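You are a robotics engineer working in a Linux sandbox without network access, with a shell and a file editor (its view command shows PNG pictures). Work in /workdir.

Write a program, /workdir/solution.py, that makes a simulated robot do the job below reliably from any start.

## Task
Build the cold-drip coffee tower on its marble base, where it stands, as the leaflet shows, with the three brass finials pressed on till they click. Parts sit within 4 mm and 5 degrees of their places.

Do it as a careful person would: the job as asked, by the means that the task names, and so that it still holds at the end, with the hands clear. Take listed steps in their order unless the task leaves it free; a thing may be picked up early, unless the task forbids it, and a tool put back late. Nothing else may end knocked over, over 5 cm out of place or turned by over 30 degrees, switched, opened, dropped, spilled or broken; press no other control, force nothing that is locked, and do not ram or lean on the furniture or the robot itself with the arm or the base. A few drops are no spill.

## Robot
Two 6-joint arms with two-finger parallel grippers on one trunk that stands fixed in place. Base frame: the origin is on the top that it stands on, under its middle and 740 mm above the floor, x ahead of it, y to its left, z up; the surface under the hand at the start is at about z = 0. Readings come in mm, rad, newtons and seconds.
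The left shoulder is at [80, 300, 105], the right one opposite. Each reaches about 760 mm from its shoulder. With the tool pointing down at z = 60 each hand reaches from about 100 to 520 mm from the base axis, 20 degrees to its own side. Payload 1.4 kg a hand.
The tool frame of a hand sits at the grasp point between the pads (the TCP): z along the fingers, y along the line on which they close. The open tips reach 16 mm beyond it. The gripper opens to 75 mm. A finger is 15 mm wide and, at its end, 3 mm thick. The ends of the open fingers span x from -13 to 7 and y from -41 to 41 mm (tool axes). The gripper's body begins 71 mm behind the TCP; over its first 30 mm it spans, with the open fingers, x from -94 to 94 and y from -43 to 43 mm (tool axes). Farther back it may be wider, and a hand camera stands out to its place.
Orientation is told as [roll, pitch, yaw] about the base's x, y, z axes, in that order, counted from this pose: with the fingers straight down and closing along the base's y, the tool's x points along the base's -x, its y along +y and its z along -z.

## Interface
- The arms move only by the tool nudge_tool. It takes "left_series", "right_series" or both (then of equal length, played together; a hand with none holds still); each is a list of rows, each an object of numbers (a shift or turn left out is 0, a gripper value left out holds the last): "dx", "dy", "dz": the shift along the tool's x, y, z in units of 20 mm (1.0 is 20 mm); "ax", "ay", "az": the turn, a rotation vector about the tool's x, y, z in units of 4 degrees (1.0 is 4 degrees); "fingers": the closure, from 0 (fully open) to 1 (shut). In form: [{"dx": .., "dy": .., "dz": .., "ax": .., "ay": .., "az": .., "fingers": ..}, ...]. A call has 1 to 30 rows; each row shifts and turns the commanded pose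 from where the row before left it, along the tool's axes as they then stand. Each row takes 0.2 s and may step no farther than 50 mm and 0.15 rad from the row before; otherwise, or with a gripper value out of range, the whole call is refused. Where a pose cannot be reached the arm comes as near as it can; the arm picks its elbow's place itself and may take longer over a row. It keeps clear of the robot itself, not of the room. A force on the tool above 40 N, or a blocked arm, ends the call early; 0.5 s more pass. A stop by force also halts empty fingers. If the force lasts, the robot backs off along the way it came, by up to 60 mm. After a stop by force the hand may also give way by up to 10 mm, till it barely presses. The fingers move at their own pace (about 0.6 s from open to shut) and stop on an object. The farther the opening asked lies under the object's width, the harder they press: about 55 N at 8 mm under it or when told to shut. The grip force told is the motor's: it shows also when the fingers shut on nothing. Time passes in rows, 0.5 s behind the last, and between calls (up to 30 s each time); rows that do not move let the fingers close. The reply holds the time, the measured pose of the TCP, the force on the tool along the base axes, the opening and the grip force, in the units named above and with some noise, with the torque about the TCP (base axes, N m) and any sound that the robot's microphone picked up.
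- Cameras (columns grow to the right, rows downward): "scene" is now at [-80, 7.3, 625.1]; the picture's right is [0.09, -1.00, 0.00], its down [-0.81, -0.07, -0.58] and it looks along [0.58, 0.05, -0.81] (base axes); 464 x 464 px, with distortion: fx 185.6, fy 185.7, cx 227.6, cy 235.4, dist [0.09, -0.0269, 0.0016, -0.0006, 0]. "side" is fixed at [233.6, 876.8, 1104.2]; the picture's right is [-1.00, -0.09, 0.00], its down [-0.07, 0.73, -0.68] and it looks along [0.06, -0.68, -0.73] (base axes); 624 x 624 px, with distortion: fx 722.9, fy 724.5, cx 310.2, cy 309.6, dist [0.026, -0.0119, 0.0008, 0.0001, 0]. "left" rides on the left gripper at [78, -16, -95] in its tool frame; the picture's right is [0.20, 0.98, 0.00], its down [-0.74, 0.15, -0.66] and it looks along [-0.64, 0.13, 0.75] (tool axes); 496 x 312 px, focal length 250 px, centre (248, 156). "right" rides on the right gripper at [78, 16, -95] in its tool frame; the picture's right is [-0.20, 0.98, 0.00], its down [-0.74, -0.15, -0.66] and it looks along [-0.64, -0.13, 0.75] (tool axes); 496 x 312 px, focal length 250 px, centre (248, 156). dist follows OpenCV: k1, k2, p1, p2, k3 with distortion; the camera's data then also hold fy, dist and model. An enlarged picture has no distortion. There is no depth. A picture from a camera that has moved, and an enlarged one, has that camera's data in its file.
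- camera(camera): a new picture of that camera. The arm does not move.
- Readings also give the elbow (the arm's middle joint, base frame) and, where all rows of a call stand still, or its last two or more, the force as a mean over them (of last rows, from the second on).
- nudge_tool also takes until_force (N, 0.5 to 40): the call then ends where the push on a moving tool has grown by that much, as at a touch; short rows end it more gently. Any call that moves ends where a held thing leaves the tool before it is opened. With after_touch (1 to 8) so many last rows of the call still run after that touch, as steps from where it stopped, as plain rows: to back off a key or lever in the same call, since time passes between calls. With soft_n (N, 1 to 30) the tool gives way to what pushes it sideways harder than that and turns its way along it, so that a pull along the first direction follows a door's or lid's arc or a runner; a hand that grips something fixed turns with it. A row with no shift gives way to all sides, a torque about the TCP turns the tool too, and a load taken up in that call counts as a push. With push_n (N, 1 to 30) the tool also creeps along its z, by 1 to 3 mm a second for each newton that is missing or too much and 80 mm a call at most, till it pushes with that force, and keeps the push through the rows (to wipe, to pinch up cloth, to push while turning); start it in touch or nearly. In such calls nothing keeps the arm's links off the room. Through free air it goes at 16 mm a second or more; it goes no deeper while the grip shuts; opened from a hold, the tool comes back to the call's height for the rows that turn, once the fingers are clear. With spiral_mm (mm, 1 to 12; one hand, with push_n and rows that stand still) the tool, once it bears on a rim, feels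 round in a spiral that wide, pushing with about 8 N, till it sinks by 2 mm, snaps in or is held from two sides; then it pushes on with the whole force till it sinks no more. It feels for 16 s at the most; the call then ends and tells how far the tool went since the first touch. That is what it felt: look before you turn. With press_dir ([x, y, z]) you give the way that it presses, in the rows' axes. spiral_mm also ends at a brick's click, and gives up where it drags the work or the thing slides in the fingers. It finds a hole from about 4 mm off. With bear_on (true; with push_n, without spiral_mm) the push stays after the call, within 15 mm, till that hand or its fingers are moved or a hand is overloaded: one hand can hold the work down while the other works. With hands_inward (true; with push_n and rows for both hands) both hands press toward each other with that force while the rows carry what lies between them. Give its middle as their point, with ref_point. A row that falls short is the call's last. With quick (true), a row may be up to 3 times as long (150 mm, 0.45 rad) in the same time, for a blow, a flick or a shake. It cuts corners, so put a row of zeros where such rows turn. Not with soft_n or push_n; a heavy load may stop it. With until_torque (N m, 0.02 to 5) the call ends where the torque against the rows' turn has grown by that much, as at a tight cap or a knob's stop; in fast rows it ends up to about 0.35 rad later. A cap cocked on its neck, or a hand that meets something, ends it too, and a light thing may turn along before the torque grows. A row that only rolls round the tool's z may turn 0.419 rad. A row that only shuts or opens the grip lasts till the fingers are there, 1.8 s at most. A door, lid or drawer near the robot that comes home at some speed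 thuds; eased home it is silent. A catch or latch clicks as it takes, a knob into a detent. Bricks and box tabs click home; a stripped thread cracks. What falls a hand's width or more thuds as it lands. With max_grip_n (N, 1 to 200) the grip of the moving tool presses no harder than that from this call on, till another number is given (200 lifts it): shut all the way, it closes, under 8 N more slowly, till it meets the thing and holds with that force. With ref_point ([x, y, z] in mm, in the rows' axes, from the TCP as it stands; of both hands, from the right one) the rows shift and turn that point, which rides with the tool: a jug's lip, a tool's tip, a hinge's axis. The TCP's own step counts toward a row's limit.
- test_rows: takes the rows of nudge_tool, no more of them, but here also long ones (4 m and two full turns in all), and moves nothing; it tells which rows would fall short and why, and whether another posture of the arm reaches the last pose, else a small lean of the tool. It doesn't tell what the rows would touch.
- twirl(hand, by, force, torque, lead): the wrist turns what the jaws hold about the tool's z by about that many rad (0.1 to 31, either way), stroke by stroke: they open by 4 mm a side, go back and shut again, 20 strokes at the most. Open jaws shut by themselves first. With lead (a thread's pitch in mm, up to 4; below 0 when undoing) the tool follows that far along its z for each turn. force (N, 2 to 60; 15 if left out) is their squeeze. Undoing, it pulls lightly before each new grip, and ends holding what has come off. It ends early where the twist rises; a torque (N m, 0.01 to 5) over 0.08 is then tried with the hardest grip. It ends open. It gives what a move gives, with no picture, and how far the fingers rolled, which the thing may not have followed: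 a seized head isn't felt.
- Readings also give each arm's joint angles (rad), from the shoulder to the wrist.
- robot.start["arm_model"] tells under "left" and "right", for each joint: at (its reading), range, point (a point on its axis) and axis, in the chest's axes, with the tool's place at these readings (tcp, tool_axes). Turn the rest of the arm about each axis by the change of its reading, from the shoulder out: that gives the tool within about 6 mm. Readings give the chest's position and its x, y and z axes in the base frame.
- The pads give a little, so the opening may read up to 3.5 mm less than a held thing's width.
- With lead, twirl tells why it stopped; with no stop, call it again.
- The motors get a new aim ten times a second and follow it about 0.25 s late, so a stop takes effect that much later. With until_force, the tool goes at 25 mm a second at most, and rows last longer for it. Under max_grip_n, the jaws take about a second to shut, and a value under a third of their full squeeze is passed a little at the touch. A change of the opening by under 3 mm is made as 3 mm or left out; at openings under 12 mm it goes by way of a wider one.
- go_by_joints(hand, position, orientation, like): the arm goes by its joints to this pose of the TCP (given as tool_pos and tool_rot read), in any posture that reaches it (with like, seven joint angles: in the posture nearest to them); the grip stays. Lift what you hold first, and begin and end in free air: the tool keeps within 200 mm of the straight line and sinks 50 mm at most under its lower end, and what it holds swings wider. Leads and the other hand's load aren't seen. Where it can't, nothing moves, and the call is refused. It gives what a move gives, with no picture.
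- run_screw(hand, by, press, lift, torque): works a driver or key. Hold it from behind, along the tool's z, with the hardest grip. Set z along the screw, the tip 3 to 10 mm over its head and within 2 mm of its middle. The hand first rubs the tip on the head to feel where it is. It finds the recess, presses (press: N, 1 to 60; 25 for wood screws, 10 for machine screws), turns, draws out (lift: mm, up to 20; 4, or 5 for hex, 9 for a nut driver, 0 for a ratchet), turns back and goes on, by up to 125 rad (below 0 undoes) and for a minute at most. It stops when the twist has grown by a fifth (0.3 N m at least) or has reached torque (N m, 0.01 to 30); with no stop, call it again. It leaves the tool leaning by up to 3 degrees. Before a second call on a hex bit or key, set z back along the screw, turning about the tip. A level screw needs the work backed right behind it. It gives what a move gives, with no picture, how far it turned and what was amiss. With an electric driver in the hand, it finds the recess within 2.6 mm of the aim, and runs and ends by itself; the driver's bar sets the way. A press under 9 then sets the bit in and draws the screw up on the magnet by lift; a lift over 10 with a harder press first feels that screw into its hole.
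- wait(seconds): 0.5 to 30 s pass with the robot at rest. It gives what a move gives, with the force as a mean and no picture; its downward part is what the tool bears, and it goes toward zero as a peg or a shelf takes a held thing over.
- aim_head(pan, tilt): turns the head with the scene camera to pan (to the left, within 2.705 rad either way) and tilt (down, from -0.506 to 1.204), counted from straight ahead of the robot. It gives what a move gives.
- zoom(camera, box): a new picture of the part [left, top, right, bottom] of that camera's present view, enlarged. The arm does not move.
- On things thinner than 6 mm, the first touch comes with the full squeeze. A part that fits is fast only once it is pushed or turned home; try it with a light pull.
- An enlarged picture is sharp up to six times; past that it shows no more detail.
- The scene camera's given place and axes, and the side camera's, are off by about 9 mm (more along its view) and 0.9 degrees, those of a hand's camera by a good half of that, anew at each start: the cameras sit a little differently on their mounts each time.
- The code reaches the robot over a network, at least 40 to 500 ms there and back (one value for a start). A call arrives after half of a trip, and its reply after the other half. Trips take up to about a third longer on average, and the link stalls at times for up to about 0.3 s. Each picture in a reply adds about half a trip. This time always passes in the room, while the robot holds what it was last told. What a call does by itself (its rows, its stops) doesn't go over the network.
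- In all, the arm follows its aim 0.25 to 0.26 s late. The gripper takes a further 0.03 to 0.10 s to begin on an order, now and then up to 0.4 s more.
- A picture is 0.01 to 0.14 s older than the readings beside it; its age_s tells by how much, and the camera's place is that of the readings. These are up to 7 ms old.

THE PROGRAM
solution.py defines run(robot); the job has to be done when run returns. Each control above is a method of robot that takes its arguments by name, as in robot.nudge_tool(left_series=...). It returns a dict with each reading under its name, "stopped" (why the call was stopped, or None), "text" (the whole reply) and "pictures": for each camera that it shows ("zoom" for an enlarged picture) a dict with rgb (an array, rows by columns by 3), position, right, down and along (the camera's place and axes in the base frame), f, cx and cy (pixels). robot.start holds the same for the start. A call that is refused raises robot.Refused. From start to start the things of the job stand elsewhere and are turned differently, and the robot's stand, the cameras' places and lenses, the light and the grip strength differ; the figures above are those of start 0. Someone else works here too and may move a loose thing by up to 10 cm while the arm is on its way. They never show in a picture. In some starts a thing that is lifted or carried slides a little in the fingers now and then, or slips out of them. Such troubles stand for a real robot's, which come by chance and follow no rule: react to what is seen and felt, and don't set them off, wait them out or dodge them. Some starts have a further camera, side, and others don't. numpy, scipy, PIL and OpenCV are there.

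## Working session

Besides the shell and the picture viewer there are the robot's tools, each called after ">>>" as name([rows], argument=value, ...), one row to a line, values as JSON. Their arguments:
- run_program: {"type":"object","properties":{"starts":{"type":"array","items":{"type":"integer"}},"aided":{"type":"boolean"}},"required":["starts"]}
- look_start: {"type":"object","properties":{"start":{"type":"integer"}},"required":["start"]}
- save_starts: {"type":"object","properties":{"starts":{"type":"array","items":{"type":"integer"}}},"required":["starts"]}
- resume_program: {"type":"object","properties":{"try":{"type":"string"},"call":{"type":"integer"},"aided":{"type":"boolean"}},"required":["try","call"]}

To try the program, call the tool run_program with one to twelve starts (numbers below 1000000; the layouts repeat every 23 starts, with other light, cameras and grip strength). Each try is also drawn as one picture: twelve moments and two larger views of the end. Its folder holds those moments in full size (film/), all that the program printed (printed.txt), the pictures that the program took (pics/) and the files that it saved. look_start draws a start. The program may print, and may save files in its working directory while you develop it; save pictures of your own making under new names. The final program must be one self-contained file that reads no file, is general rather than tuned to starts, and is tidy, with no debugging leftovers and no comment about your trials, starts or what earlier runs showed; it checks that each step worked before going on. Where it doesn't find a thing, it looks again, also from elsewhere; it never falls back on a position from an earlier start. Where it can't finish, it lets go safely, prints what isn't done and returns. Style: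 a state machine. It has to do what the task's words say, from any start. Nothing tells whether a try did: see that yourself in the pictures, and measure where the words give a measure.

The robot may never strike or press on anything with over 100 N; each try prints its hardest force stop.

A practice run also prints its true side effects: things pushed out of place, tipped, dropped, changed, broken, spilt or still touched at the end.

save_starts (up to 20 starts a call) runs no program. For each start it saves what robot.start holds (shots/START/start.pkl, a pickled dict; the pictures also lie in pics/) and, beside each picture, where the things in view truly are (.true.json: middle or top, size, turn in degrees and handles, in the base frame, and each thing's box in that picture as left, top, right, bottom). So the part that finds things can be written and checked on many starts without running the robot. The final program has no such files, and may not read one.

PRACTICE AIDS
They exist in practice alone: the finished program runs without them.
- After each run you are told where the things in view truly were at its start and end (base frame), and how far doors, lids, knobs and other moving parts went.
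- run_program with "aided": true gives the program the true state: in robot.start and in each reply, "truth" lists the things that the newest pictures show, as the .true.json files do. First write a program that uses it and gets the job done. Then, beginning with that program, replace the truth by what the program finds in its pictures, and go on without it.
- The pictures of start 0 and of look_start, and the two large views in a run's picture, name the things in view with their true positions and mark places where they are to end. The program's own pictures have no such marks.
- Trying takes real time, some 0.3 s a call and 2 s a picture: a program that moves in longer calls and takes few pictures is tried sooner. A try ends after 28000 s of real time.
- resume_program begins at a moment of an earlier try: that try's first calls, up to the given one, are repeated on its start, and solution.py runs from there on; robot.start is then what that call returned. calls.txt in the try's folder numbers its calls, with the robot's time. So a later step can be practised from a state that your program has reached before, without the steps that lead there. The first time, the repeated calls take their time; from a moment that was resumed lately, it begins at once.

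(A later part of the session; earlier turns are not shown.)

```bash
cd /workdir && cat src/a_*.py src/b_*.py src/c_*.py
```

```text
"""Builds the cold-drip coffee tower on its marble base.

Every part is a solid of revolution, so one edge model serves to find it, to measure it and to keep clear of it.
A Kalman filter holds the places of the parts together with the errors of the arms and of their cameras; each
picture of the hand cameras corrects it. A state machine (class Job) takes the leaflet's steps one by one.
Lengths are in mm, angles in rad, forces in N; poses are 4 x 4 matrices in the base frame.
"""
import itertools
import math
from dataclasses import dataclass
from enum import Enum, auto

import cv2
import numpy as np
from scipy.linalg import block_diag
from scipy.ndimage import maximum_filter
from scipy.sparse.csgraph import dijkstra
from scipy.spatial.transform import Rotation

# ---------------------------------------------------------------------------------------------------- geometry

DEG = math.pi / 180
UP = np.array([0.0, 0.0, 1.0])
LEVEL = np.eye(3)
DOWNWARD = np.diag([-1.0, 1.0, -1.0])


def norm(v):
    return np.linalg.norm(v, axis=-1)


def unit(v):
    v = np.asarray(v, float)
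    return v / np.maximum(norm(v), 1e-12)[..., None]


def angle_between(a, b):
    return np.arccos(np.clip(np.sum(unit(a) * unit(b), -1), -1, 1))


def grid(*axes):
    """All combinations of the given values, as one flat array for each axis."""
    return [a.ravel() for a in np.meshgrid(*axes, indexing='ij')]


def turn(axis, angle):
    """Rotation matrices about the x, y or z axis (0, 1, 2)."""
    angle = np.asarray(angle, float)
    R = np.zeros(angle.shape + (3, 3))
    i, j = (axis + 1) % 3, (axis + 2) % 3
    R[..., axis, axis] = 1
    R[..., i, i] = R[..., j, j] = np.cos(angle)
    R[..., j, i] = np.sin(angle)
    R[..., i, j] = -np.sin(angle)
    return R


def rotation(vector):
    return Rotation.from_rotvec(np.array(vector, float)).as_matrix()


def alignment(a, b):
    """The smallest rotation that takes the direction a to the direction b."""
    return rotation(unit(np.cross(a, b) + [1e-9, 0, 0]) * angle_between(a, b)[..., None])


def pose(position=(0, 0, 0), R=LEVEL):
    position = np.asarray(position, float)
    T = np.zeros(np.broadcast_shapes(position.shape[:-1], R.shape[:-2]) + (4, 4))
    T[..., :3, :3], T[..., :3, 3], T[..., 3, 3] = R, position, 1
    return T


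def inverse(T):
    R = T[..., :3, :3].swapaxes(-1, -2)
    return pose(-(R @ T[..., :3, 3:])[..., 0], R)


def apply(T, points):
    return points @ T[..., :3, :3].swapaxes(-1, -2) + T[..., None, :3, 3]


def along(T, height):
    """The point at this height on the z axis of a pose."""
    return T[..., :3, 3] + height * T[..., :3, 2]


def shifted(T, shift):
    return pose(T[..., :3, 3] + shift, T[..., :3, :3])


def twist(T, x):
    """A pose shifted by x[:3] and turned by x[3:] about its own origin."""
    return pose(T[..., :3, 3] + x[..., :3], rotation(x[..., 3:6]) @ T[..., :3, :3])


def between(A, B):
    """The twist that takes the pose A to the pose B."""
    turned = Rotation.from_matrix(B[..., :3, :3] @ A[..., :3, :3].swapaxes(-1, -2)).as_rotvec()
    return np.concatenate([B[..., :3, 3] - A[..., :3, 3], turned], -1)


def motion(points, origin):
    """How points move with a twist about the origin: n x 3 x 6."""
    arm = np.cross(LEVEL, (points - origin)[:, None, :]).swapaxes(1, 2)
    return np.concatenate([np.broadcast_to(LEVEL, arm.shape), arm], 2)


def transfer(origin, point):
    """The matrix that restates a twist about the origin as a twist about the point."""
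    return np.vstack([motion(point[None], origin)[0], np.eye(6)[3:]])


def spread(shift, tilt, rise=None, spin=None):
    """The covariance of a twist; rise and spin are its parts along and about z."""
    rise = shift if rise is None else rise
    spin = tilt if spin is None else spin
    return np.diag(np.square([shift, shift, rise, tilt, tilt, spin]))


# ------------------------------------------------------------------------------------------------------ shapes

class Lathe:
    """A solid of revolution. Its profile (radius, height) runs from the foot outward, up and back in.

    marks are corners of the profile that show as a line though they are blunt, faint ones show no line;
    a clear solid hides nothing.
    """

    def __init__(self, profile, at=(0, 0), marks=(), faint=(), clear=False):
        self.profile = p = np.array(profile, float)
        self.at, self.marks, self.faint, self.clear = np.array([*at, 0.0]), marks, faint, clear
        steps = np.diff(p, axis=0)
        self.length = norm(steps)
        self.normal = n = steps[:, ::-1] * [1, -1] / self.length[:, None]
        mitre = (n[:-1] + n[1:]) / np.maximum(1 + np.sum(n[:-1] * n[1:], 1), 0.5)[:, None]
        self.core = p - 0.25 * np.vstack([n[:1], mitre, n[-1:]])
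        self.core[p[:, 0] == 0, 0] = 0
        self.centre = self.at + UP * (p[:, 1].min() + p[:, 1].max()) / 2
        self.reach = math.hypot(p[:, 0].max(), np.ptp(p[:, 1]) / 2)

    def edges(self, eye, pitch):
        """Points on the lines that show from the eye, pitch rad apart; rows hold a point and its tangent."""
        gap = pitch * max(norm(eye - self.centre), 60)
        rows = [self.flanks(eye - self.at, i, gap) for i in range(len(self.length))]
        rows += [self.circle(eye - self.at, i, gap) for i in range(1, len(self.length))]
        return np.vstack(rows) + np.r_[self.at, 0, 0, 0]

    def flanks(self, eye, i, gap):
        (r0, z0), (r1, z1), (outward, upward) = self.profile[i], self.profile[i + 1], self.normal[i]
        count = round(self.length[i] / gap)
        grazing = (outward * r0 + upward * (z0 - eye[2])) / (outward * norm(eye[:2]) + 1e-9)
        if outward < 0.05 or abs(grazing) >= 1 or not count:
            return np.zeros((0, 6))
        side, s = grid([1, -1], (np.arange(count) + 0.5) / count)
        a = math.atan2(eye[1], eye[0]) + side * math.acos(grazing)
        radial = np.c_[np.cos(a), np.sin(a), 0 * a]
        run = (r1 - r0) * radial + (z1 - z0) * UP
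        return np.c_[r0 * radial + z0 * UP + s[:, None] * run, unit(run)]

    def circle(self, eye, i, gap):
        (r, z), before, after = self.profile[i], self.normal[i - 1], self.normal[i]
        if r == 0 or i in self.faint:
            return np.zeros((0, 6))
        count = max(8, int(2 * math.pi * r / gap))
        a = (np.arange(count) + 0.5) * 2 * math.pi / count
        facing = [n[0] * (norm(eye[:2]) * np.cos(a) - r) + n[1] * (eye[2] - z) > 0 for n in (before, after)]
        convex = before[0] * after[1] - before[1] * after[0] > 1e-3
        sharp = before @ after < 0.55 or i in self.marks
        shows = (facing[0] != facing[1]) & convex | (facing[0] & facing[1] | self.clear) & sharp
        a = a[shows] + math.atan2(eye[1], eye[0])
        return np.c_[r * np.cos(a), r * np.sin(a), 0 * a + z, -np.sin(a), np.cos(a), 0 * a]

    def hides(self, eye, points):
        """Which of the points lie behind the solid."""
        rays, centre = points - eye, self.centre - eye
        nearest = np.clip(rays @ centre / np.sum(rays * rays, 1), 0, 1)
        hidden = norm(rays * nearest[:, None] - centre) < self.reach
        if self.clear or not hidden.any():
            return np.zeros(len(points), bool)
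        (ex, ey, ez), (dx, dy, dz) = eye - self.at, rays[hidden].T[:, :, None]
        (r0, z0), (widen, rise) = self.core[:-1].T, np.diff(self.core, axis=0).T
        with np.errstate(invalid='ignore', divide='ignore'):
            r, dr = r0 + widen / rise * (ez - z0), widen / rise * dz
            a, b, c = dx * dx + dy * dy - dr * dr, ex * dx + ey * dy - r * dr, ex * ex + ey * ey - r * r
            t = (np.multiply.outer([1, -1], np.sqrt(b * b - a * c)) - b) / a
            cone = ((t > 0) & (t < 1) & (np.abs((ez + t * dz - z0) / rise - 0.5) <= 0.5)).any(0)
            t = (z0 + rise / 2 - ez) / dz
            disc = (t > 0) & (t < 1) & (np.abs((np.hypot(ex + t * dx, ey + t * dy) - r0) / widen - 0.5) <= 0.5)
        hidden[hidden] = np.where(np.abs(rise) < 0.3, disc, cone).any(1)
        return hidden


class Wire:
    """A chain of straight edges."""

    def __init__(self, corners):
        self.corners = np.array(corners, float)

    def edges(self, eye, pitch):
        rows = []
        for a, b in zip(self.corners[:-1], self.corners[1:]):
            count = max(1, int(norm(b - a) / (pitch * norm((a + b) / 2 - eye))))
            s = (np.arange(count) + 0.5) / count
            rows.append(np.c_[a + s[:, None] * (b - a), np.tile(unit(b - a), (count, 1))])
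        return np.vstack(rows)

    @staticmethod
    def hides(eye, points):
        return np.zeros(len(points), bool)


class Slab(Wire):
    """A rectangular plate whose top lies at z = 0."""

    def __init__(self, near, far, half_width, thickness):
        super().__init__([(x, y * half_width, 0) for x, y in ((near, 1), (near, -1), (far, -1), (far, 1), (near, 1))])
        self.thickness = thickness

    def edges(self, eye, pitch):
        top = super().edges(eye, pitch)
        faces_eye = np.sum(np.cross(top[:, 3:], UP) * (eye - top[:, :3]), 1) > 0
        return np.vstack([top, top[faces_eye] - [0, 0, self.thickness, 0, 0, 0]])


@dataclass(eq=False)
class Kind:
    """A kind of thing, in its own frame: z runs up its axis from the foot.

    shape is what the cameras see; tubes (inner radius, outer radius, bottom, top, x, y) are the room that it takes.
    """
    name: str
    shape: list
    tubes: list = ()

    def __post_init__(self):
        self.tubes = np.array([(*tube, 0, 0)[:6] for tube in self.tubes], float).reshape(-1, 6)
        self.height = self.tubes[:, 3].max(initial=0)
        self.radius = self.tubes[:, 1].max(initial=0)

    def edges(self, eye, pitch):
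        return np.vstack([piece.edges(eye, pitch) for piece in self.shape])

    def hides(self, eye, points):
        return np.any([piece.hides(eye, points) for piece in self.shape], 0)

    def spheres(self):
        """Spheres (x, y, z, radius) that trace the thing's outside."""
        rows = []
        for inner, outer, bottom, top, x, y in self.tubes:
            size = min(outer, (top - bottom) / 2, 10)
            for ring in np.arange(outer - size, inner - size, -22).clip(0):
                count = 1 + int(2 * math.pi * ring / 17)
                a, z = grid(np.arange(count) * 2 * math.pi / count,
                            np.linspace(bottom + size, top - size, 1 + math.ceil((top - bottom - 2 * size) / 16)))
                rows.append(np.c_[x + ring * np.cos(a), y + ring * np.sin(a), z, 0 * z + size])
        return np.vstack(rows)


PINS = [(62 * math.cos(a), 62 * math.sin(a)) for a in (0, 120 * DEG, 240 * DEG)]
MAT_TOP = 8
BASE_TOP = 20
SHELF_TOP = 10
PIN_LENGTH = 21
STEP = 32


def post(name, shoulder):
    top = shoulder + PIN_LENGTH
    profile = [(0, 0), (8.4, 0), (9.1, 0.7), (9.1, 14), (9.3, 14.2), (9.3, shoulder), (4.75, shoulder),
               (4.75, top - 1.2), (3.55, top), (0, top)]
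    return Kind(name, [Lathe(profile, marks=(3,), faint=(4,))], [(0, 9.3, 0, shoulder), (0, 4.75, shoulder, top)])


def vessel(name, top):
    wall = [(25, STEP), (28, STEP), (28, top), (25, top), (25, top - 3)]
    return Kind(name, [Lathe(wall, clear=True)], [(25, 28, STEP, top), (0, 21, 0, STEP)])


BASE = Kind('marble base',
            [Lathe([(0, 0), (85, 0), (85, 18), (83, 20), (0, 20)], marks=(2,)),
             Lathe([(36.5, 20), (41.5, 20), (41.5, 22.5), (36.5, 22.5), (36.5, 20.01)])]
            + [Lathe([(0, 20), (4.75, 20), (4.75, 29.8), (3.55, 31), (0, 31)], at=pin) for pin in PINS],
            [(0, 85, 0, 20)] + [(0, 4.75, 20, 31, *pin) for pin in PINS])
MAT = Kind('mat', [Slab(-146, 124, 372, MAT_TOP)],
           [(0, 27, 0, 37, 78, 255), (0, 27, 0, 37, 78, -160), (30, 55, 0, 12, -70, 272), (30, 55, 0, 12, -70, -272)])
CARAFE = Kind('carafe',
              [Lathe([(0, 0), (35.5, 0), (35.5, 50.5), (24.2, 69), (24.2, 92), (22, 92), (22, 89)], clear=True),
               Lathe([(24.2, 72.3), (26.3, 72.3), (26.3, 85.7), (24.2, 85.7), (24.2, 72.31)])],
              [(0, 36, 0, 54), (0, 31, 54, 64), (0, 26.3, 64, 92)])
LONG_POST = post('long post', 120)
SHORT_POST = post('short post', 105)
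SHELF = Kind('shelf',
             [Lathe([(22, 0), (76, 0), (76, 10), (22, 10), (22, 0.01)])]
             + [Lathe([(6.4, 10), (5.4, 10), (5.4, 9)], at=pin, clear=True) for pin in PINS],
             [(22, 76, 0, 10)])
CUP = vessel('brew cup', 90)
TANK = vessel('water tank', 109)
FILTER = Kind('filter disc',
              [Lathe([(0, 0), (23.5, 0), (23.5, 3.5), (2.4, 3.5), (2.4, 31), (7, 31), (7, 46), (5, 48), (0, 48)])],
              [(0, 23.5, 0, 4), (0, 2.4, 4, 31), (0, 7, 31, 48)])
SCREEN = Kind('drip screen',
              [Lathe([(0, 0), (23.5, 0), (23.5, 5), (29.5, 5), (29.5, 8), (15, 8), (15, 21), (14, 22), (11, 22),
                      (11, 8), (0, 8)], faint=(9,))],
              [(0, 29.5, 0, 8), (0, 15, 8, 22)])
LID = Kind('lid',
           [Lathe([(0, 0), (23.5, 0), (23.5, 7), (29.5, 7), (29.5, 13.5), (28, 15), (5.5, 15), (5.5, 20), (8, 20),
                   (9.5, 21.5), (9.5, 31.5), (8, 33), (0, 33)], marks=(5, 11))],
           [(0, 29.5, 0, 15), (0, 9.5, 15, 33)])
FINIAL = Kind('finial',
              [Lathe([(0, 11), (5.25, 11), (5.25, 0), (8.7, 0), (9.5, 0.8), (9.5, 11.5), (11.05, 15.5), (10.7, 21.5),
                      (7.4, 25.3), (0, 26.5)], marks=(4, 5), faint=(1,))],
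              [(0, 9.5, 0, 12), (0, 11, 12, 26.5)])


# -------------------------------------------------------------------------------------------------------- arms

SHOULDER_OUT, SHOULDER_UP, UPPER_ARM, FOREARM, FOREARM_BEND, WRIST_LINK = 20, 105, 264, 252.24, 0.2402, 74
TOOL_OFFSET = np.array([44, 0, 166.3])
JOINT_LOW = np.array([-1.9, -1.536, 0.3, -1.536, -1.536, -2.059])
JOINT_HIGH = np.array([1.9, 2.059, 3.054, 1.536, 1.536, 2.059])
JOINT_STIFFNESS = np.array([80, 80, 80, 10, 10, 10]) * 1000
FULL_OPENING = 75

FINGER_SPHERES = np.array([
    (5, 14, 2), (-5, 14, 2), (4.5, 8, 2.5), (-9, 8, 2.5), (4, 1, 3), (-5, 1, 3), (-14, 1, 3), (3, -8, 4), (-10, -8, 4),
    (-22, -8, 4), (2, -18, 6), (-14, -18, 6), (-29, -18, 6), (0, -31, 9), (-20, -31, 9), (-38, -31, 9), (-2, -46, 13),
    (-28, -46, 13), (-52, -46, 11), (-4, -61, 15), (-35, -61, 15), (-64, -61, 13), (-88, -63, 12)], float)
PALM_SPHERES = np.array([(x, y, -81, 14) for x in (-89, -68, -47, -26, -5) for y in (-32, -11, 11, 32)]
                        + [(-44, 0, z, 35) for z in (-112, -140, -170)], float)
FINGER_EDGE = np.array([(6.9, 27.2, -58), (7, 7.7, -10.5), (7, 2.95, 16), (7, 0.1, 16), (-6.1, 0.1, 16),
                        (-48.9, 2, -34.1)])
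FINGER_PLANES = np.array([(1, 0, 0, 7.7), (0, 0, 1, 17), (0, 0, -1, 71), (-0.751, 0, 0.66, 17.5),
                          (-0.34, 0, 0.94, 22), (0, -1, -0.04, -0.2), (0, 1, 0.33, 9.5)])
PALM_PLANES = np.array([(1, 0, 0, 9), (-1, 0, 0, 104), (0, 1, 0, 47), (0, -1, 0, 47), (0, 0, 1, -52), (0, 0, -1, 92)])


def chain(q):
    """Shoulder, elbow, wrist, the wrist link's frame and the tool's pose, seen from the arm's foot."""
    swivel = turn(2, q[..., 0])

    def link(length, pitch):
        return length * (np.sin(pitch)[..., None] * swivel[..., 0] + np.cos(pitch)[..., None] * UP)

    pitch = q[..., 1:4].sum(-1)
    shoulder = SHOULDER_OUT * swivel[..., 0] + SHOULDER_UP * UP
    elbow = shoulder + link(UPPER_ARM, q[..., 1])
    wrist = elbow + link(FOREARM, q[..., 1] + q[..., 2] - FOREARM_BEND)
    knuckle = pose(wrist + link(WRIST_LINK, pitch), swivel @ turn(1, pitch))
    return shoulder, elbow, wrist, knuckle, knuckle @ pose(R=turn(0, q[..., 4]) @ turn(2, q[..., 5])) @ pose(TOOL_OFFSET)


def unchain(T):
    """The joint angles for tool poses seen from the arm's foot; beyond reach the elbow is out of its range."""
    x, y, z = np.moveaxis(T[..., :3, 3] - T[..., :3, :3] @ TOOL_OFFSET, -1, 0)
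    swivel = np.arctan2(y, x)
    R = turn(2, -swivel) @ T[..., :3, :3]
    pitch = (np.arctan2(R[..., 0, 2], R[..., 2, 2]) + math.pi / 2) % (2 * math.pi) - math.pi / 2
    out = np.hypot(x, y) - SHOULDER_OUT - WRIST_LINK * np.sin(pitch)
    up = z - SHOULDER_UP - WRIST_LINK * np.cos(pitch)
    fold = np.arccos(np.clip((out ** 2 + up ** 2 - UPPER_ARM ** 2 - FOREARM ** 2) / (2 * UPPER_ARM * FOREARM), -1, 1))
    lean = np.arctan2(out, up) - np.arctan2(FOREARM * np.sin(fold), UPPER_ARM + FOREARM * np.cos(fold))
    return np.stack([swivel, lean, fold + FOREARM_BEND, pitch - lean - fold - FOREARM_BEND,
                     -np.arcsin(np.clip(R[..., 1, 2], -1, 1)), np.arctan2(R[..., 1, 0], R[..., 1, 1])], -1)


def slack(q):
    """How far joint angles keep from the nearest limit; an arm near full stretch counts as near a limit."""
    room = np.minimum(q - JOINT_LOW, JOINT_HIGH - q)
    return np.minimum(room.min(-1), 0.4 * (q[..., 2] - 0.45))


def weight_torques(q):
    """The torque (N m) of the arm's own weight about the shoulder, the elbow and the wrist's first two joints."""
    shoulder, elbow, wrist, knuckle, tool = chain(q)
    masses = [(1.2, (shoulder + elbow) / 2), (0.9, (elbow + wrist) / 2), (0.45, along(knuckle, -15)),
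              (0.9, knuckle[..., :3, 3] + 54 * tool[..., :3, 2])]
    joints = [(shoulder, 1), (elbow, 1), (wrist, 1), (knuckle[..., :3, 3], 0)]
    return np.stack([sum(np.sum(np.cross(centre - pivot, -9.81e-3 * mass * UP) * knuckle[..., :3, axis], -1)
                         for mass, centre in masses[i:]) for i, (pivot, axis) in enumerate(joints)], -1)


def inside_hull(planes, eye, points):
    """Whether the lines from the eye to the points cut the convex solid with normal . x <= offset for all planes."""
    room = planes[:, 3] - planes[:, :3] @ eye
    rate = (points - eye) @ planes[:, :3].T
    with np.errstate(divide='ignore', invalid='ignore'):
        t = room / rate
    return np.where(rate < 0, t, 0).max(1, initial=0) < np.where(rate >= 0, t, 1).min(1, initial=1)


class Arm:
    """One arm: its readings, and the errors that turn them into its true pose.

    The errors are the twist of its mount, the offsets of its joints, their give under the arm's weight and
    the play at the wrist, which changes with every move.
    """
    MOUNT, OFFSETS, GIVE, PLAY = slice(0, 6), slice(6, 12), slice(12, 16), slice(16, 22)
    USUAL_ERRORS = np.r_[0, 0, 0, 0, -0.8 * DEG, 0, np.zeros(6), np.array([0.05, 0.1, 0.2, 1]) * DEG, np.zeros(6)]
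    ERROR_SIZES = np.r_[10, 4, 3, np.array([0.4, 0.5, 0.3, 0.5, 0.5, 0.5, 3, 3, 3, 0.05, 0.1, 0.25, 0.7]) * DEG,
                        0.6, 0.6, 0.6, np.full(3, 0.18 * DEG)]

    def __init__(self, side):
        self.side = side
        sign = 1 if side == 'left' else -1
        self.foot = pose((60, 300 * sign, 0))
        self.errors = self.USUAL_ERRORS.copy()
        axes = [(0.203 * sign, 0.9792, 0), (-0.7386, 0.1532 * sign, -0.6565), (-0.6428, 0.1332 * sign, 0.7543)]
        self.camera_mount = pose((78, -16 * sign, -95), Rotation.from_matrix(np.transpose(axes)).as_matrix())
        stick = np.linspace((-10, 0, -121, 11), (62, -13 * sign, -110, 11), 5)
        self.bulk = np.vstack([PALM_SPHERES, stick, (81, -16 * sign, -105, 21)])
        self.q = self.reading = self.command = self.force = None
        self.opening, self.sag = FULL_OPENING, np.zeros(6)
        self.slots = self.camera = self.fingers = self.held = None

    def read(self, reply):
        turned = Rotation.from_euler('xyz', reply[f'{self.side}_tool_rot']).as_matrix()
        self.reading = pose(reply[f'{self.side}_tool_pos'], turned @ DOWNWARD)
        self.q = unchain(inverse(self.foot) @ self.reading)
        self.opening = reply[f'{self.side}_finger_gap']
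        self.force = np.array(reply.get(f'{self.side}_mean force', reply[f'{self.side}_ft_force']), float)

    def nominal(self, q):
        return self.foot @ chain(q)[-1]

    def bends(self, q, errors):
        give = errors[..., self.GIVE] * weight_torques(q)
        return errors[..., self.OFFSETS] + np.pad(give, [(0, 0)] * (give.ndim - 1) + [(1, 1)])

    def frames(self, q, errors=None):
        """The arm's true mount and, seen from it, its chain at these readings."""
        errors = self.errors if errors is None else errors
        return twist(self.foot, errors[..., self.MOUNT]), chain(q + self.bends(q, errors))

    def tool(self, q=None, errors=None):
        """The true pose of the tool at these readings."""
        errors = self.errors if errors is None else errors
        mount, links = self.frames(self.q if q is None else q, errors)
        return twist(mount @ links[-1] @ pose(-TOOL_OFFSET), errors[..., self.PLAY]) @ pose(TOOL_OFFSET)

    def joints(self, T):
        """The readings at which the tool truly has these poses."""
        T = twist(T @ pose(-TOOL_OFFSET), -self.errors[self.PLAY]) @ pose(TOOL_OFFSET)
        true = unchain(inverse(twist(self.foot, self.errors[self.MOUNT])) @ T)
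        return true - self.bends(true - self.errors[self.OFFSETS], self.errors)

    def lead_per_newton(self, q):
        """How far the command has to run ahead of the soft joints for the tool to push straight down with 1 N."""
        return (self.nominal(q)[2, 3] - self.nominal(q + 1e-4 * np.eye(6))[:, 2, 3]) / 1e-4 / JOINT_STIFFNESS

    def sensitivity(self):
        """The twist of the tool for each of the errors: 6 x 22."""
        nudges = np.diag(self.ERROR_SIZES * 1e-3)
        return between(self.tool(), self.tool(errors=self.errors + nudges)).T / (self.ERROR_SIZES * 1e-3)

    def hand_spheres(self, opening):
        """Spheres (x, y, z, radius) in the tool's frame that fill the hand and its camera."""
        x, z, radius = FINGER_SPHERES.T
        y = opening / 2 + 0.03 * (16 - z) + radius
        return np.vstack([np.c_[x, y, z, radius], np.c_[x, -y, z, radius], self.bulk])

    def link_spheres(self, q):
        """Centres and radii of spheres that fill the wrist, the forearm and, the last six, the upper arm."""
        mount, (shoulder, elbow, wrist, knuckle, _) = self.frames(q)
        s = np.linspace(0, 1, 6)[:, None]
        links = [a[..., None, :] * (1 - s) + b[..., None, :] * s for a, b in ((wrist, elbow), (elbow, shoulder))]
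        motors = apply(knuckle, np.array([(-62, 0, -14), (0, 0, -35)], float))
        return apply(mount, np.concatenate([motors] + links, -2)), np.r_[50, 42, np.full(6, 46), np.full(6, 40)]

    def hides(self, eye, points, own):
        """Which points the arm hides from the eye; own tells that the eye is the arm's own camera."""
        tool = self.tool()
        local_eye, local = apply(inverse(tool), eye[None])[0], apply(inverse(tool), points)
        hidden = inside_hull(PALM_PLANES, local_eye, local)
        for mirror in ([1, 1, 1], [1, -1, 1]):
            shift = [0, self.opening / 2, 0]
            hidden |= inside_hull(FINGER_PLANES, local_eye * mirror - shift, local * mirror - shift)
        if not own:
            centres, radii = self.link_spheres(self.q)
            centres, radii = np.vstack([centres, apply(tool, self.bulk[:, :3])]) - eye, np.r_[radii, self.bulk[:, 3]]
            rays = points - eye
            nearest = np.clip(rays @ centres.T / np.sum(rays * rays, 1)[:, None], 0, 1)
            hidden |= (norm(nearest[..., None] * rays[:, None] - centres) < radii).any(1)
        return hidden


def finger_kind(opening):
    edge = FINGER_EDGE + [0, opening / 2, 0]
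    return Kind('fingers', [Wire(edge), Wire(edge * [1, -1, 1])])
```

```bash
cd /workdir && cat src/d_*.py src/e_*.py src/g_*.py
```

```text
# ---------------------------------------------------------------------------------------------------- pictures

OPPONENT_COLOURS = np.array([[0.33, 0.34, 0.33], [0.7, 0, -0.7], [-0.5, 1, -0.5]], np.float32)


class View:
    """One picture of a hand camera, with the readings that go with it."""

    def __init__(self, arm, readings, picture):
        self.arm, self.readings, self.picture, self.pose = arm, readings, picture, arm.camera.pose
        self.rgb = cv2.GaussianBlur(picture['rgb'].astype(np.float32), (0, 0), 0.7)
        self.image = self.rgb @ OPPONENT_COLOURS.T
        self.size = np.array(self.image.shape[1::-1])
        self.focal, self.centre = picture['f'], np.array([picture['cx'], picture['cy']]) - 0.5
        self.grain = max(0.6, float(np.median(norm(self.image[:, 2:] - self.image[:, :-2]))) / 2)
        self.maps = {}

    @property
    def eye(self):
        return self.pose[:3, 3]

    def project(self, points):
        """Pixels and depths of points."""
        local = (points - self.eye) @ self.pose[:3, :3]
        return self.centre + self.focal * local[..., :2] / np.maximum(local[..., 2:], 1), local[..., 2]

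    def rays(self, pixels):
        return np.c_[(pixels - self.centre) / self.focal, np.ones(len(pixels))] @ self.pose[:3, :3].T

    def frames(self, points, border=3):
        pixels, depth = self.project(points)
        return (depth > 15) & (pixels > border).all(-1) & (pixels < self.size - 1 - border).all(-1)

    def flow(self, points):
        """Pixels moved for each mm that the points move: n x 2 x 3."""
        axes, (pixels, depth) = self.pose[:3, :3].T, self.project(points)
        return (self.focal * axes[:2] - (pixels - self.centre)[:, :, None] * axes[2]) / depth[:, None, None]

    def peaks(self, pixels, normals, reach):
        """The offsets and strengths of the edges that cross the lines along the normals."""
        steps = np.arange(-reach - 2, reach + 3)
        lines = pixels[:, None] + steps[:, None] * normals[:, None]
        aside = (normals[:, ::-1] * [1, -1])[:, None]
        colours = np.mean([cv2.remap(self.image, (lines + k * aside).astype(np.float32), None, cv2.INTER_LINEAR,
                                     borderMode=cv2.BORDER_REPLICATE) for k in (-2, -0.7, 0.7, 2)], 0)
        slope = norm(colours[:, 2:] - colours[:, :-2]) / 2
        before, here, after = slope[:, :-2], slope[:, 1:-1], slope[:, 2:]
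        top = (here > before) & (here >= after)
        offsets = steps[2:-2] + np.where(top, (before - after) / np.minimum(2 * (before - 2 * here + after), -1e-6), 0)
        return offsets, top * here ** 4 / (here ** 4 + (1.8 * self.grain) ** 4) * np.minimum(here / 20, 1) ** 0.4

    def edge_maps(self, blur):
        """For eight directions, how much more edge there is at each pixel than round about it."""
        if not self.maps:
            dx, dy = (cv2.Sobel(self.image, cv2.CV_32F, k, 1 - k, scale=1 / 8) for k in (1, 0))
            slopes = [norm(math.cos(a) * dx + math.sin(a) * dy) for a in np.arange(8) * math.pi / 8]
            edges = [np.maximum(slopes[k] - 1.5 * slopes[k - 4], 0) ** 2 for k in range(8)]
            self.maps[0] = [edge / (edge + (1.8 * self.grain) ** 2) for edge in edges]
        if blur not in self.maps:
            maps = [cv2.GaussianBlur(edge, (0, 0), blur) for edge in self.maps[0]]
            maps = [edge - cv2.blur(edge, (8 * blur + 7,) * 2) for edge in maps]
            self.maps[blur] = np.pad(np.array(maps, np.float16), ((0, 0), (1, 1), (1, 1)))
        return self.maps[blur]

    def lookup(self, maps, layers, pixels):
        """Values of maps that have an empty border, which stands for all that is outside the picture."""
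        x, y = np.moveaxis(np.clip(pixels + 1.5, 0, self.size + 1).astype(np.int32), -1, 0)
        return maps[layers, y, x].astype(np.float32)


def direction_layers(normals):
    return np.rint(np.arctan2(normals[..., 1], normals[..., 0]) * 8 / math.pi).astype(int) % 8


class Outline:
    """The edge points that a thing of this kind and pose shows in a view, and how they move with its twist."""

    def __init__(self, view, kind, T, hidden, pitch=5):
        local_eye = apply(inverse(T), view.eye[None])[0]
        rows = kind.edges(local_eye, pitch / view.focal)
        rows = rows[view.frames(apply(T, rows[:, :3]))]
        rows = rows[~kind.hides(local_eye, rows[:, :3])]
        rows = rows[~hidden(apply(T, rows[:, :3]))]
        self.view, self.points = view, apply(T, rows[:, :3])
        self.pixels, depth = view.project(self.points)
        self.scale = view.focal / depth
        flow = view.flow(self.points)
        tangents = unit(np.einsum('nij,nj->ni', flow, rows[:, 3:] @ T[:3, :3].T))
        self.normals = tangents[:, ::-1] * [-1, 1]
        self.drift = flow @ motion(self.points, T[:3, 3])
        self.jacobian = np.einsum('ni,nij->nj', self.normals, self.drift)

    def __len__(self):
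        return len(self.points)

    def doubt(self, covariance):
        """How many pixels the edges may be off."""
        return math.sqrt(np.mean(np.sum(self.jacobian @ covariance * self.jacobian, 1)))

    def search(self, covariance):
        """The twist, among those that the covariance allows, that lays the outline best on the picture's edges."""
        chance = np.random.default_rng(0)
        root, layers = np.linalg.cholesky(covariance), direction_layers(self.normals)
        doubt = self.doubt(covariance)
        best, width = np.zeros((1, 6)), 1.4
        while width * doubt > 1.5:
            blur = int(2 ** np.clip(round(math.log2(width * doubt / 6)), 0, 3))
            tries = best[chance.integers(len(best), size=1500)] + width * chance.standard_normal((1500, 6))
            tries[:len(best)] = best
            pixels = self.pixels + np.tensordot(tries @ root.T, self.drift, (1, 2))
            score = self.view.lookup(self.view.edge_maps(blur), layers, pixels).mean(1)
            best = tries[np.argsort(np.sum(tries ** 2, 1) * 0.004 * score.max() - score)[:20]]
            width *= 0.45
        return root @ best[0]

    def equations(self, peaks, step, looseness):
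        """Information matrix and vector for the twist, and the edges' support, when the outline moves by step."""
        offsets, strengths = peaks
        noise = np.hypot(0.8, 0.15 * self.scale)
        near = strengths * np.exp(-0.5 * ((offsets - (self.jacobian @ step)[:, None]) / (looseness * noise)[:, None]) ** 2)
        total = near.sum(1)
        found, belief = np.sum(near * offsets, 1) / np.maximum(total, 1e-9), total / (total + 0.12)
        weighted = self.jacobian.T * (belief / noise ** 2 * min(1, 60 / len(self)))
        return weighted @ self.jacobian, weighted @ found, belief.mean()

    def peaks(self, looseness):
        return self.view.peaks(self.pixels, self.normals, int(3 * looseness * math.hypot(0.8, 0.15 * self.scale.max())) + 1)


@dataclass
class Fit:
    """The twist that lays a thing on its edges in pictures, as information about that twist."""
    step: np.ndarray
    information: np.ndarray
    evidence: np.ndarray
    support: float
    count: int


def fit_edges(sights, kind, T, covariance, step):
    """Fits a thing's pose to its edges. sights pairs each view with a test for hidden points; None if too few show."""
    prior = np.linalg.inv(covariance)
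    for looseness in (2.5, 1.6, 1, 1):
        outlines = [Outline(view, kind, twist(T, step), hidden) for view, hidden in sights]
        outlines = [outline for outline in outlines if len(outline) > 11]
        if not outlines:
            return None
        peaks, extra = [outline.peaks(looseness) for outline in outlines], np.zeros(6)
        counts = [len(outline) for outline in outlines]
        for _ in range(3):
            matrices, vectors, supports = zip(*(o.equations(p, extra, looseness) for o, p in zip(outlines, peaks)))
            information, evidence = sum(matrices), sum(vectors)
            extra = np.linalg.solve(information + prior, evidence - prior @ step)
        evidence = evidence + information @ step
        step = step + extra
    return Fit(step, information, evidence, np.average(supports, weights=counts), sum(counts))


# ------------------------------------------------------------------------------------------------- world model

class Body:
    """A thing with a pose: in the base frame, or in the tool's frame while an arm holds it."""

    def __init__(self, kind, local, slots):
        self.kind, self.local, self.slots, self.holder = kind, local, slots, None
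        self.support = None

    @property
    def pose(self):
        return self.holder.tool() @ self.local if self.holder else self.local

    @property
    def middle(self):
        return along(self.pose, self.kind.height / 2)


class World:
    """A Kalman filter over the errors of both arms and the poses of all things."""
    MODEL_ERROR = spread(0.15, 0.1 * DEG)
    LEAST_SUPPORT = 0.4

    def __init__(self, reply):
        self.arms, self.things, self.bodies = [Arm('left'), Arm('right')], [], []
        self.covariance = np.zeros((0, 0))
        self.base = self.mat = None
        self.surveyed = False
        for arm in self.arms:
            arm.read(reply)
            arm.slots = self.new_slots(np.diag(arm.ERROR_SIZES ** 2))
            arm.camera = self.new_body(None, arm.camera_mount, spread(4.5, 0.45 * DEG), holder=arm)
            arm.fingers = self.new_body(None, pose(), spread(0.01, 1e-5), holder=arm)

    def new_slots(self, covariance):
        self.covariance = block_diag(self.covariance, covariance)
        return np.arange(len(self.covariance) - len(covariance), len(self.covariance))

    def new_body(self, kind, T, covariance, **ties):
        body = Body(kind, T, self.new_slots(covariance))
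        self.bodies.append(body)
        self.put(body, T, covariance, **ties)
        return body

    def add(self, kind, T, covariance, anchor=None):
        self.things.append(self.new_body(kind, T, covariance, anchor=anchor))
        return self.things[-1]

    def put(self, body, T, covariance, holder=None, anchor=None):
        """Gives a body a new pose, known that well in its holder's frame, from its anchor or else on its own."""
        tie = np.zeros((6, len(self.covariance)))
        if anchor:
            tie = transfer(anchor.pose[:3, 3], T[:3, 3]) @ self.sensitivity(anchor)
        body.local, body.holder = T, holder
        shared = tie @ self.covariance
        self.covariance[body.slots], self.covariance[:, body.slots] = shared, shared.T
        self.covariance[np.ix_(body.slots, body.slots)] = shared @ tie.T + covariance

    def loosen(self, body, covariance):
        self.covariance[np.ix_(body.slots, body.slots)] += covariance

    def strain(self, arm):
        """Allows for a touch, which bends the arm and may shift what it holds."""
        play = arm.slots[arm.PLAY]
        self.covariance[play, play] += (2 * arm.ERROR_SIZES[arm.PLAY]) ** 2
        if arm.held:
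            self.loosen(arm.held, spread(0.5, 0.7 * DEG))

    def other(self, arm):
        return self.arms[arm is self.arms[0]]

    def read(self, reply):
        """Takes in new readings; as far as an arm has moved, its play is no longer known."""
        for arm in self.arms:
            before = arm.q
            arm.read(reply)
            kept = math.exp(-max(norm(arm.q - before) - 0.004, 0) / 0.15)
            play = arm.slots[arm.PLAY]
            arm.errors[arm.PLAY] *= kept
            self.covariance[play] *= kept
            self.covariance[:, play] *= kept
            self.covariance[play, play] += (1 - kept ** 2) * arm.ERROR_SIZES[arm.PLAY] ** 2

    def sensitivity(self, body):
        """The twist of a body in the base frame for each of the filter's unknowns."""
        matrix = np.zeros((6, len(self.covariance)))
        matrix[:, body.slots] = np.eye(6)
        if body.holder:
            tool = body.holder.tool()
            matrix[:, body.slots] = block_diag(tool[:3, :3], tool[:3, :3])
            matrix[:, body.holder.slots] = transfer(tool[:3, 3], body.pose[:3, 3]) @ body.holder.sensitivity()
        return matrix

    def relative(self, body, observer):
        """The same for the twist of a body as another body sees it."""
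        return self.sensitivity(body) - transfer(observer.pose[:3, 3], body.pose[:3, 3]) @ self.sensitivity(observer)

    def correct(self, matrix, information, evidence):
        """The filter's update for information about matrix @ unknowns."""
        shared = self.covariance @ matrix.T
        gain = shared @ np.linalg.inv(np.eye(len(matrix)) + information @ matrix @ shared)
        change = gain @ evidence
        self.covariance -= gain @ information @ shared.T
        self.covariance = (self.covariance + self.covariance.T) / 2
        for arm in self.arms:
            arm.errors += change[arm.slots]
        for body in self.bodies:
            body.local = twist(body.local, change[body.slots])

    def hidden_test(self, view, target=None):
        """A function that tells which points the arms and the things other than the target hide in this view."""
        hiders = [(thing.kind, inverse(thing.pose)) for thing in self.things if thing is not target]

        def hidden(points):
            result = self.other(view.arm).hides(view.eye, points, own=False)
            if target is not view.arm.fingers:
                result |= view.arm.hides(view.eye, points, own=True)
            for kind, T in hiders:
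                result |= kind.hides(apply(T, view.eye[None])[0], apply(T, points))
            return result
        return hidden

    def measure(self, view, body):
        """Corrects the filter by a body's edges. Returns their support, or None where too little of it shows."""
        view.pose = view.arm.camera.pose
        T, hidden = body.pose, self.hidden_test(view, body)
        outline = Outline(view, body.kind, T, hidden)
        if len(outline) < 12:
            return None
        matrix = self.relative(body, view.arm.camera)
        covariance = matrix @ self.covariance @ matrix.T + self.MODEL_ERROR
        fit = fit_edges([(view, hidden)], body.kind, T, covariance, outline.search(covariance))
        if fit is None:
            return None
        if fit.support >= self.LEAST_SUPPORT:
            damping = np.linalg.inv(np.eye(6) + fit.information @ self.MODEL_ERROR)
            self.correct(matrix, damping @ fit.information, damping @ fit.evidence)
            view.pose = view.arm.camera.pose
        return fit.support

    def measure_fingers(self, view):
        view.arm.fingers.kind = finger_kind(view.arm.opening)
        return self.measure(view, view.arm.fingers)

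    def observe(self, view, things):
        """Measures things in one view, those that fill most of it first. Returns the support for each that shows."""
        view.pose = view.arm.camera.pose
        sizes = {thing: len(Outline(view, thing.kind, thing.pose, self.hidden_test(view, thing), 10)) for thing in things}
        supports = {thing: self.measure(view, thing) for thing in sorted(things, key=sizes.get, reverse=True) if sizes[thing] > 5}
        return {thing: support for thing, support in supports.items() if support is not None}


# --------------------------------------------------------------------------------------------- keeping clear

FAR = 60
WAY_MARGIN = 18
JOINT_LEVERS = np.array([500, 450, 400, 250, 220, 130])
LIFTING = np.array([0, -2.2, 0.6, 0, 0, 0]) / 1000
# Boxes (least and greatest x, y, z) as seen from the mat: table, mat, wall, leaflet and the two bins.
ROOM = np.array([[(-2000, -2000, -500), (2000, 2000, -MAT_TOP)],
                 [(-146, -372, -50), (124, 372, 0)],
                 [(275, -2000, -50), (2000, 2000, 2000)],
                 [(35, -900, -50), (300, -388, 330)],
                 [(-600, -1000, -50), (50, -595, 140)],
                 [(-600, 680, -50), (50, 1100, 140)]], float)
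# Until the parts are found, they may stand anywhere in these boxes.
UNSURVEYED = np.array([[(-2000, -2000, -500), (2000, 2000, 25)], [(220, -2000, 0), (2000, 2000, 155)]], float)
CAMERA_POLE = np.array([[0, 60, 0, 700, -10, 0]], float)
ARM_FOOT = np.array([[0, 42, 0, 120, 0, 0]], float)
REST = unchain(pose((250, 0, 270), turn(1, -33 * DEG) @ DOWNWARD))


def travel(a, b):
    """Roughly how far the hand moves between two sets of joint angles."""
    return norm((a - b) * JOINT_LEVERS)


def tube_rows(T, tubes):
    """Rows of centre, axis, middle radius, half wall, half height and rounding."""
    inner, outer, bottom, top, x, y = tubes.T
    middle = np.where(inner > 0, (inner + outer) / 2, 0)
    return np.c_[apply(T, np.c_[x, y, (bottom + top) / 2]), np.tile(T[:3, 2], (len(x), 1)),
                 middle, outer - middle, (top - bottom) / 2, 0 * x]


def tube_distances(points, rows):
    offsets = [points[:, k, None] - rows[:, k] for k in range(3)]
    height = sum(offset * rows[:, 3 + k] for k, offset in enumerate(offsets))
    radius = np.sqrt(np.maximum(sum(offset * offset for offset in offsets) - height * height, 0))
    a, b = np.abs(radius - rows[:, 6]) - rows[:, 7], np.abs(height) - rows[:, 8]
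    return np.hypot(np.maximum(a, 0), np.maximum(b, 0)) + np.minimum(np.maximum(a, b), 0) - rows[:, 9]


class Obstacles:
    """All that one arm has to keep clear of.

    moved gives things other poses than their own, or None to leave them out; parked has the other arm at its rest.
    """

    def __init__(self, world, arm, moved=None, parked=False):
        self.arm = arm
        poses = {thing: thing.pose for thing in world.things if thing.holder is not arm} | (moved or {})
        rows = [tube_rows(T, thing.kind.tubes) for thing, T in poses.items() if T is not None]
        other = world.other(arm)
        q, hand = REST if parked else other.q, other.hand_spheres(other.opening)[::2]
        centres, radii = other.link_spheres(q)
        centres, radii = np.vstack([centres, apply(other.tool(q), hand[:, :3])]), np.r_[radii, hand[:, 3] + 10]
        rows += [tube_rows(pose(), CAMERA_POLE), tube_rows(other.foot, ARM_FOOT),
                 np.c_[centres, np.zeros((len(radii), 6)), radii]]
        self.rows = np.vstack(rows).astype(np.float32)
        self.site, self.boxes = (inverse(world.mat.pose), ROOM) if world.surveyed else (pose(), UNSURVEYED)

    def distance(self, points):
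        """From points (... x n x 3) to the nearest obstacle; exact up to FAR."""
        shape, points = points.shape[:-1], points.reshape(-1, 3)
        local = apply(self.site, points).astype(np.float32)
        result = np.full(len(points), 2.0 * FAR, np.float32)
        for low, high in self.boxes.astype(np.float32):
            if (np.maximum(low - local.max(0), local.min(0) - high) < 2 * FAR).all():
                beyond = np.maximum(low - local, local - high)
                result = np.minimum(result, norm(np.maximum(beyond, 0)) + np.minimum(beyond.max(1), 0))
        for start in range(0, len(points), 1000):
            some = points[start:start + 1000].astype(np.float32)
            near = tube_distances(some.mean(0)[None], self.rows)[0] < norm(some - some.mean(0)).max() + FAR
            nearest = tube_distances(some, self.rows[near]).min(1, initial=2 * FAR)
            result[start:start + 1000] = np.minimum(result[start:start + 1000], nearest)
        return result.reshape(shape)

    def clearance(self, q, opening, load=None):
        """The gap that the arm keeps at each row of joint angles; load holds spheres in the tool's frame."""
        return np.minimum(*self.gaps(q, opening, load))

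    def gaps(self, q, opening, load=None):
        """The same for the fingers and for all the rest."""
        spheres = self.arm.hand_spheres(opening)
        spheres = spheres if load is None else np.vstack([spheres, load])
        points = apply(self.arm.tool(q), spheres[:, :3])
        centres, radii = self.arm.link_spheres(q)
        gaps = self.distance(np.concatenate([points, centres], 1)) - np.r_[spheres[:, 3], radii]
        foot = tube_distances(points.reshape(-1, 3), tube_rows(self.arm.foot, ARM_FOOT)).reshape(len(q), -1)
        upper_arm = norm(points[:, ::3, None] - centres[:, None, -6:]).min(2) - radii[-1] - spheres[::3, 3]
        fingers, rest = np.split(gaps, [2 * len(FINGER_SPHERES)], 1)
        return fingers.min(1, initial=FAR), np.c_[rest, foot - spheres[:, 3], upper_arm].min(1, initial=FAR)


def line(a, b):
    """Joint angles from a to b, some 8 mm apart."""
    return np.linspace(a, b, 2 + int(travel(a, b) / 8))


def route(clearance, start, goal):
    """Joint angles of a free way from start to goal, or None.

    The way keeps WAY_MARGIN off all things, less near an end that has less room. It is the shortest one over
    random postures, of which more are drawn for as long as none is free.
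    """
    ends = np.array([start, goal])
    room = clearance(ends)

    def free(q):
        needed = (room - 0.15 * np.abs(room) - 0.5 + 0.12 * travel(q[:, None], ends)).min(1)
        return clearance(q) >= np.minimum(needed, WAY_MARGIN)

    chance = np.random.default_rng(1)
    nodes, verdicts = ends, {}
    for _ in range(5):
        costs = travel(nodes[:, None], nodes) + 40
        for (i, j), passable in verdicts.items():
            costs[i, j] = costs[j, i] = costs[i, j] * passable
        for _ in range(120):
            before = dijkstra(costs, indices=1, return_predecessors=True)[1]
            way = [0]
            while way[-1] > 1 or len(way) == 1:
                way.append(before[way[-1]])
            if way[-1] != 1:
                break
            legs = list(zip(way[:-1], way[1:]))
            for i, j in legs:
                if (i, j) not in verdicts:
                    verdicts[i, j] = free(line(nodes[i], nodes[j])).all()
                if not verdicts[i, j]:
                    costs[i, j] = costs[j, i] = 0
                    break
            else:
                return np.vstack([line(nodes[i], nodes[j])[1:] for i, j in legs])
        share, width = chance.choice([0, 0, 0.5, 1, 1], (90, 1)), chance.choice([25, 60, 120], (90, 1))
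        drawn = start + share * (goal - start) + width * (chance.standard_normal((90, 6)) / JOINT_LEVERS + LIFTING)
        drawn = np.clip(drawn, JOINT_LOW + 0.06, JOINT_HIGH - 0.06)
        drawn = drawn[(slack(drawn) > 0.03) & free(drawn)]
        nodes = np.vstack([nodes, drawn[np.argsort(-clearance(drawn), kind='stable')[:30]]]) if len(drawn) else nodes
    return None


def viewpoint(world, arm, target, size, distance, elevation, unlike=(), moved=None):
    """Joint angles from which the arm's camera sees a ball of this size well, and what that view costs; or None.

    The view is to be near the given distance and elevation and from another side than the points in unlike.
    """
    far, high, around, roll = grid(distance * np.array([0.75, 1, 1.3, 1.7]), np.arange(5, 80, 10) * DEG,
                                   np.arange(0, 360, 15) * DEG, np.arange(-90, 91, 30) * DEG)
    R = turn(2, around) @ turn(1, high + math.pi / 2) @ turn(2, roll + math.pi / 2)
    eyes = target - far[:, None] * R[..., 2]
    q = arm.joints(pose(eyes, R @ turn(0, -17 * DEG)) @ inverse(arm.camera.local))
    cost = 1.5 * np.abs(np.log(far / distance)) + 1.2 * np.abs(high - elevation) + travel(q, arm.q) / 1500
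    for point in unlike:
        cost += 2 * np.maximum(0.9 - angle_between(eyes - target, point - target), 0)
    order = [i for i in np.argsort(cost + 1e3 * (slack(q) < 0.06))[:500] if slack(q[i]) >= 0.06]
    if not order:
        return None
    q, eyes, R, cost = q[order], eyes[order], R[order], cost[order]
    room = Obstacles(world, arm).clearance(q, FULL_OPENING)
    cost = cost + np.maximum(40 - room, 0) / 30 + 1e3 * (room < 22)
    if world.surveyed:
        aims = target + 0.35 * size * (R[:, None, :, 0] * np.array([-1, -0.5, 0, 0.5, 1])[:, None])
        reach = unit(eyes[:, None] - aims)[:, :, None] * np.arange(0.6 * size + 8, 240, 11)[:, None]
        blocked = Obstacles(world, arm, moved).distance(aims[:, :, None] + reach).min(2) < 1
        cost = cost + 2.5 * blocked.mean(1)
    best = np.argmin(cost)
    return (q[best], cost[best]) if cost[best] < 100 else None
```

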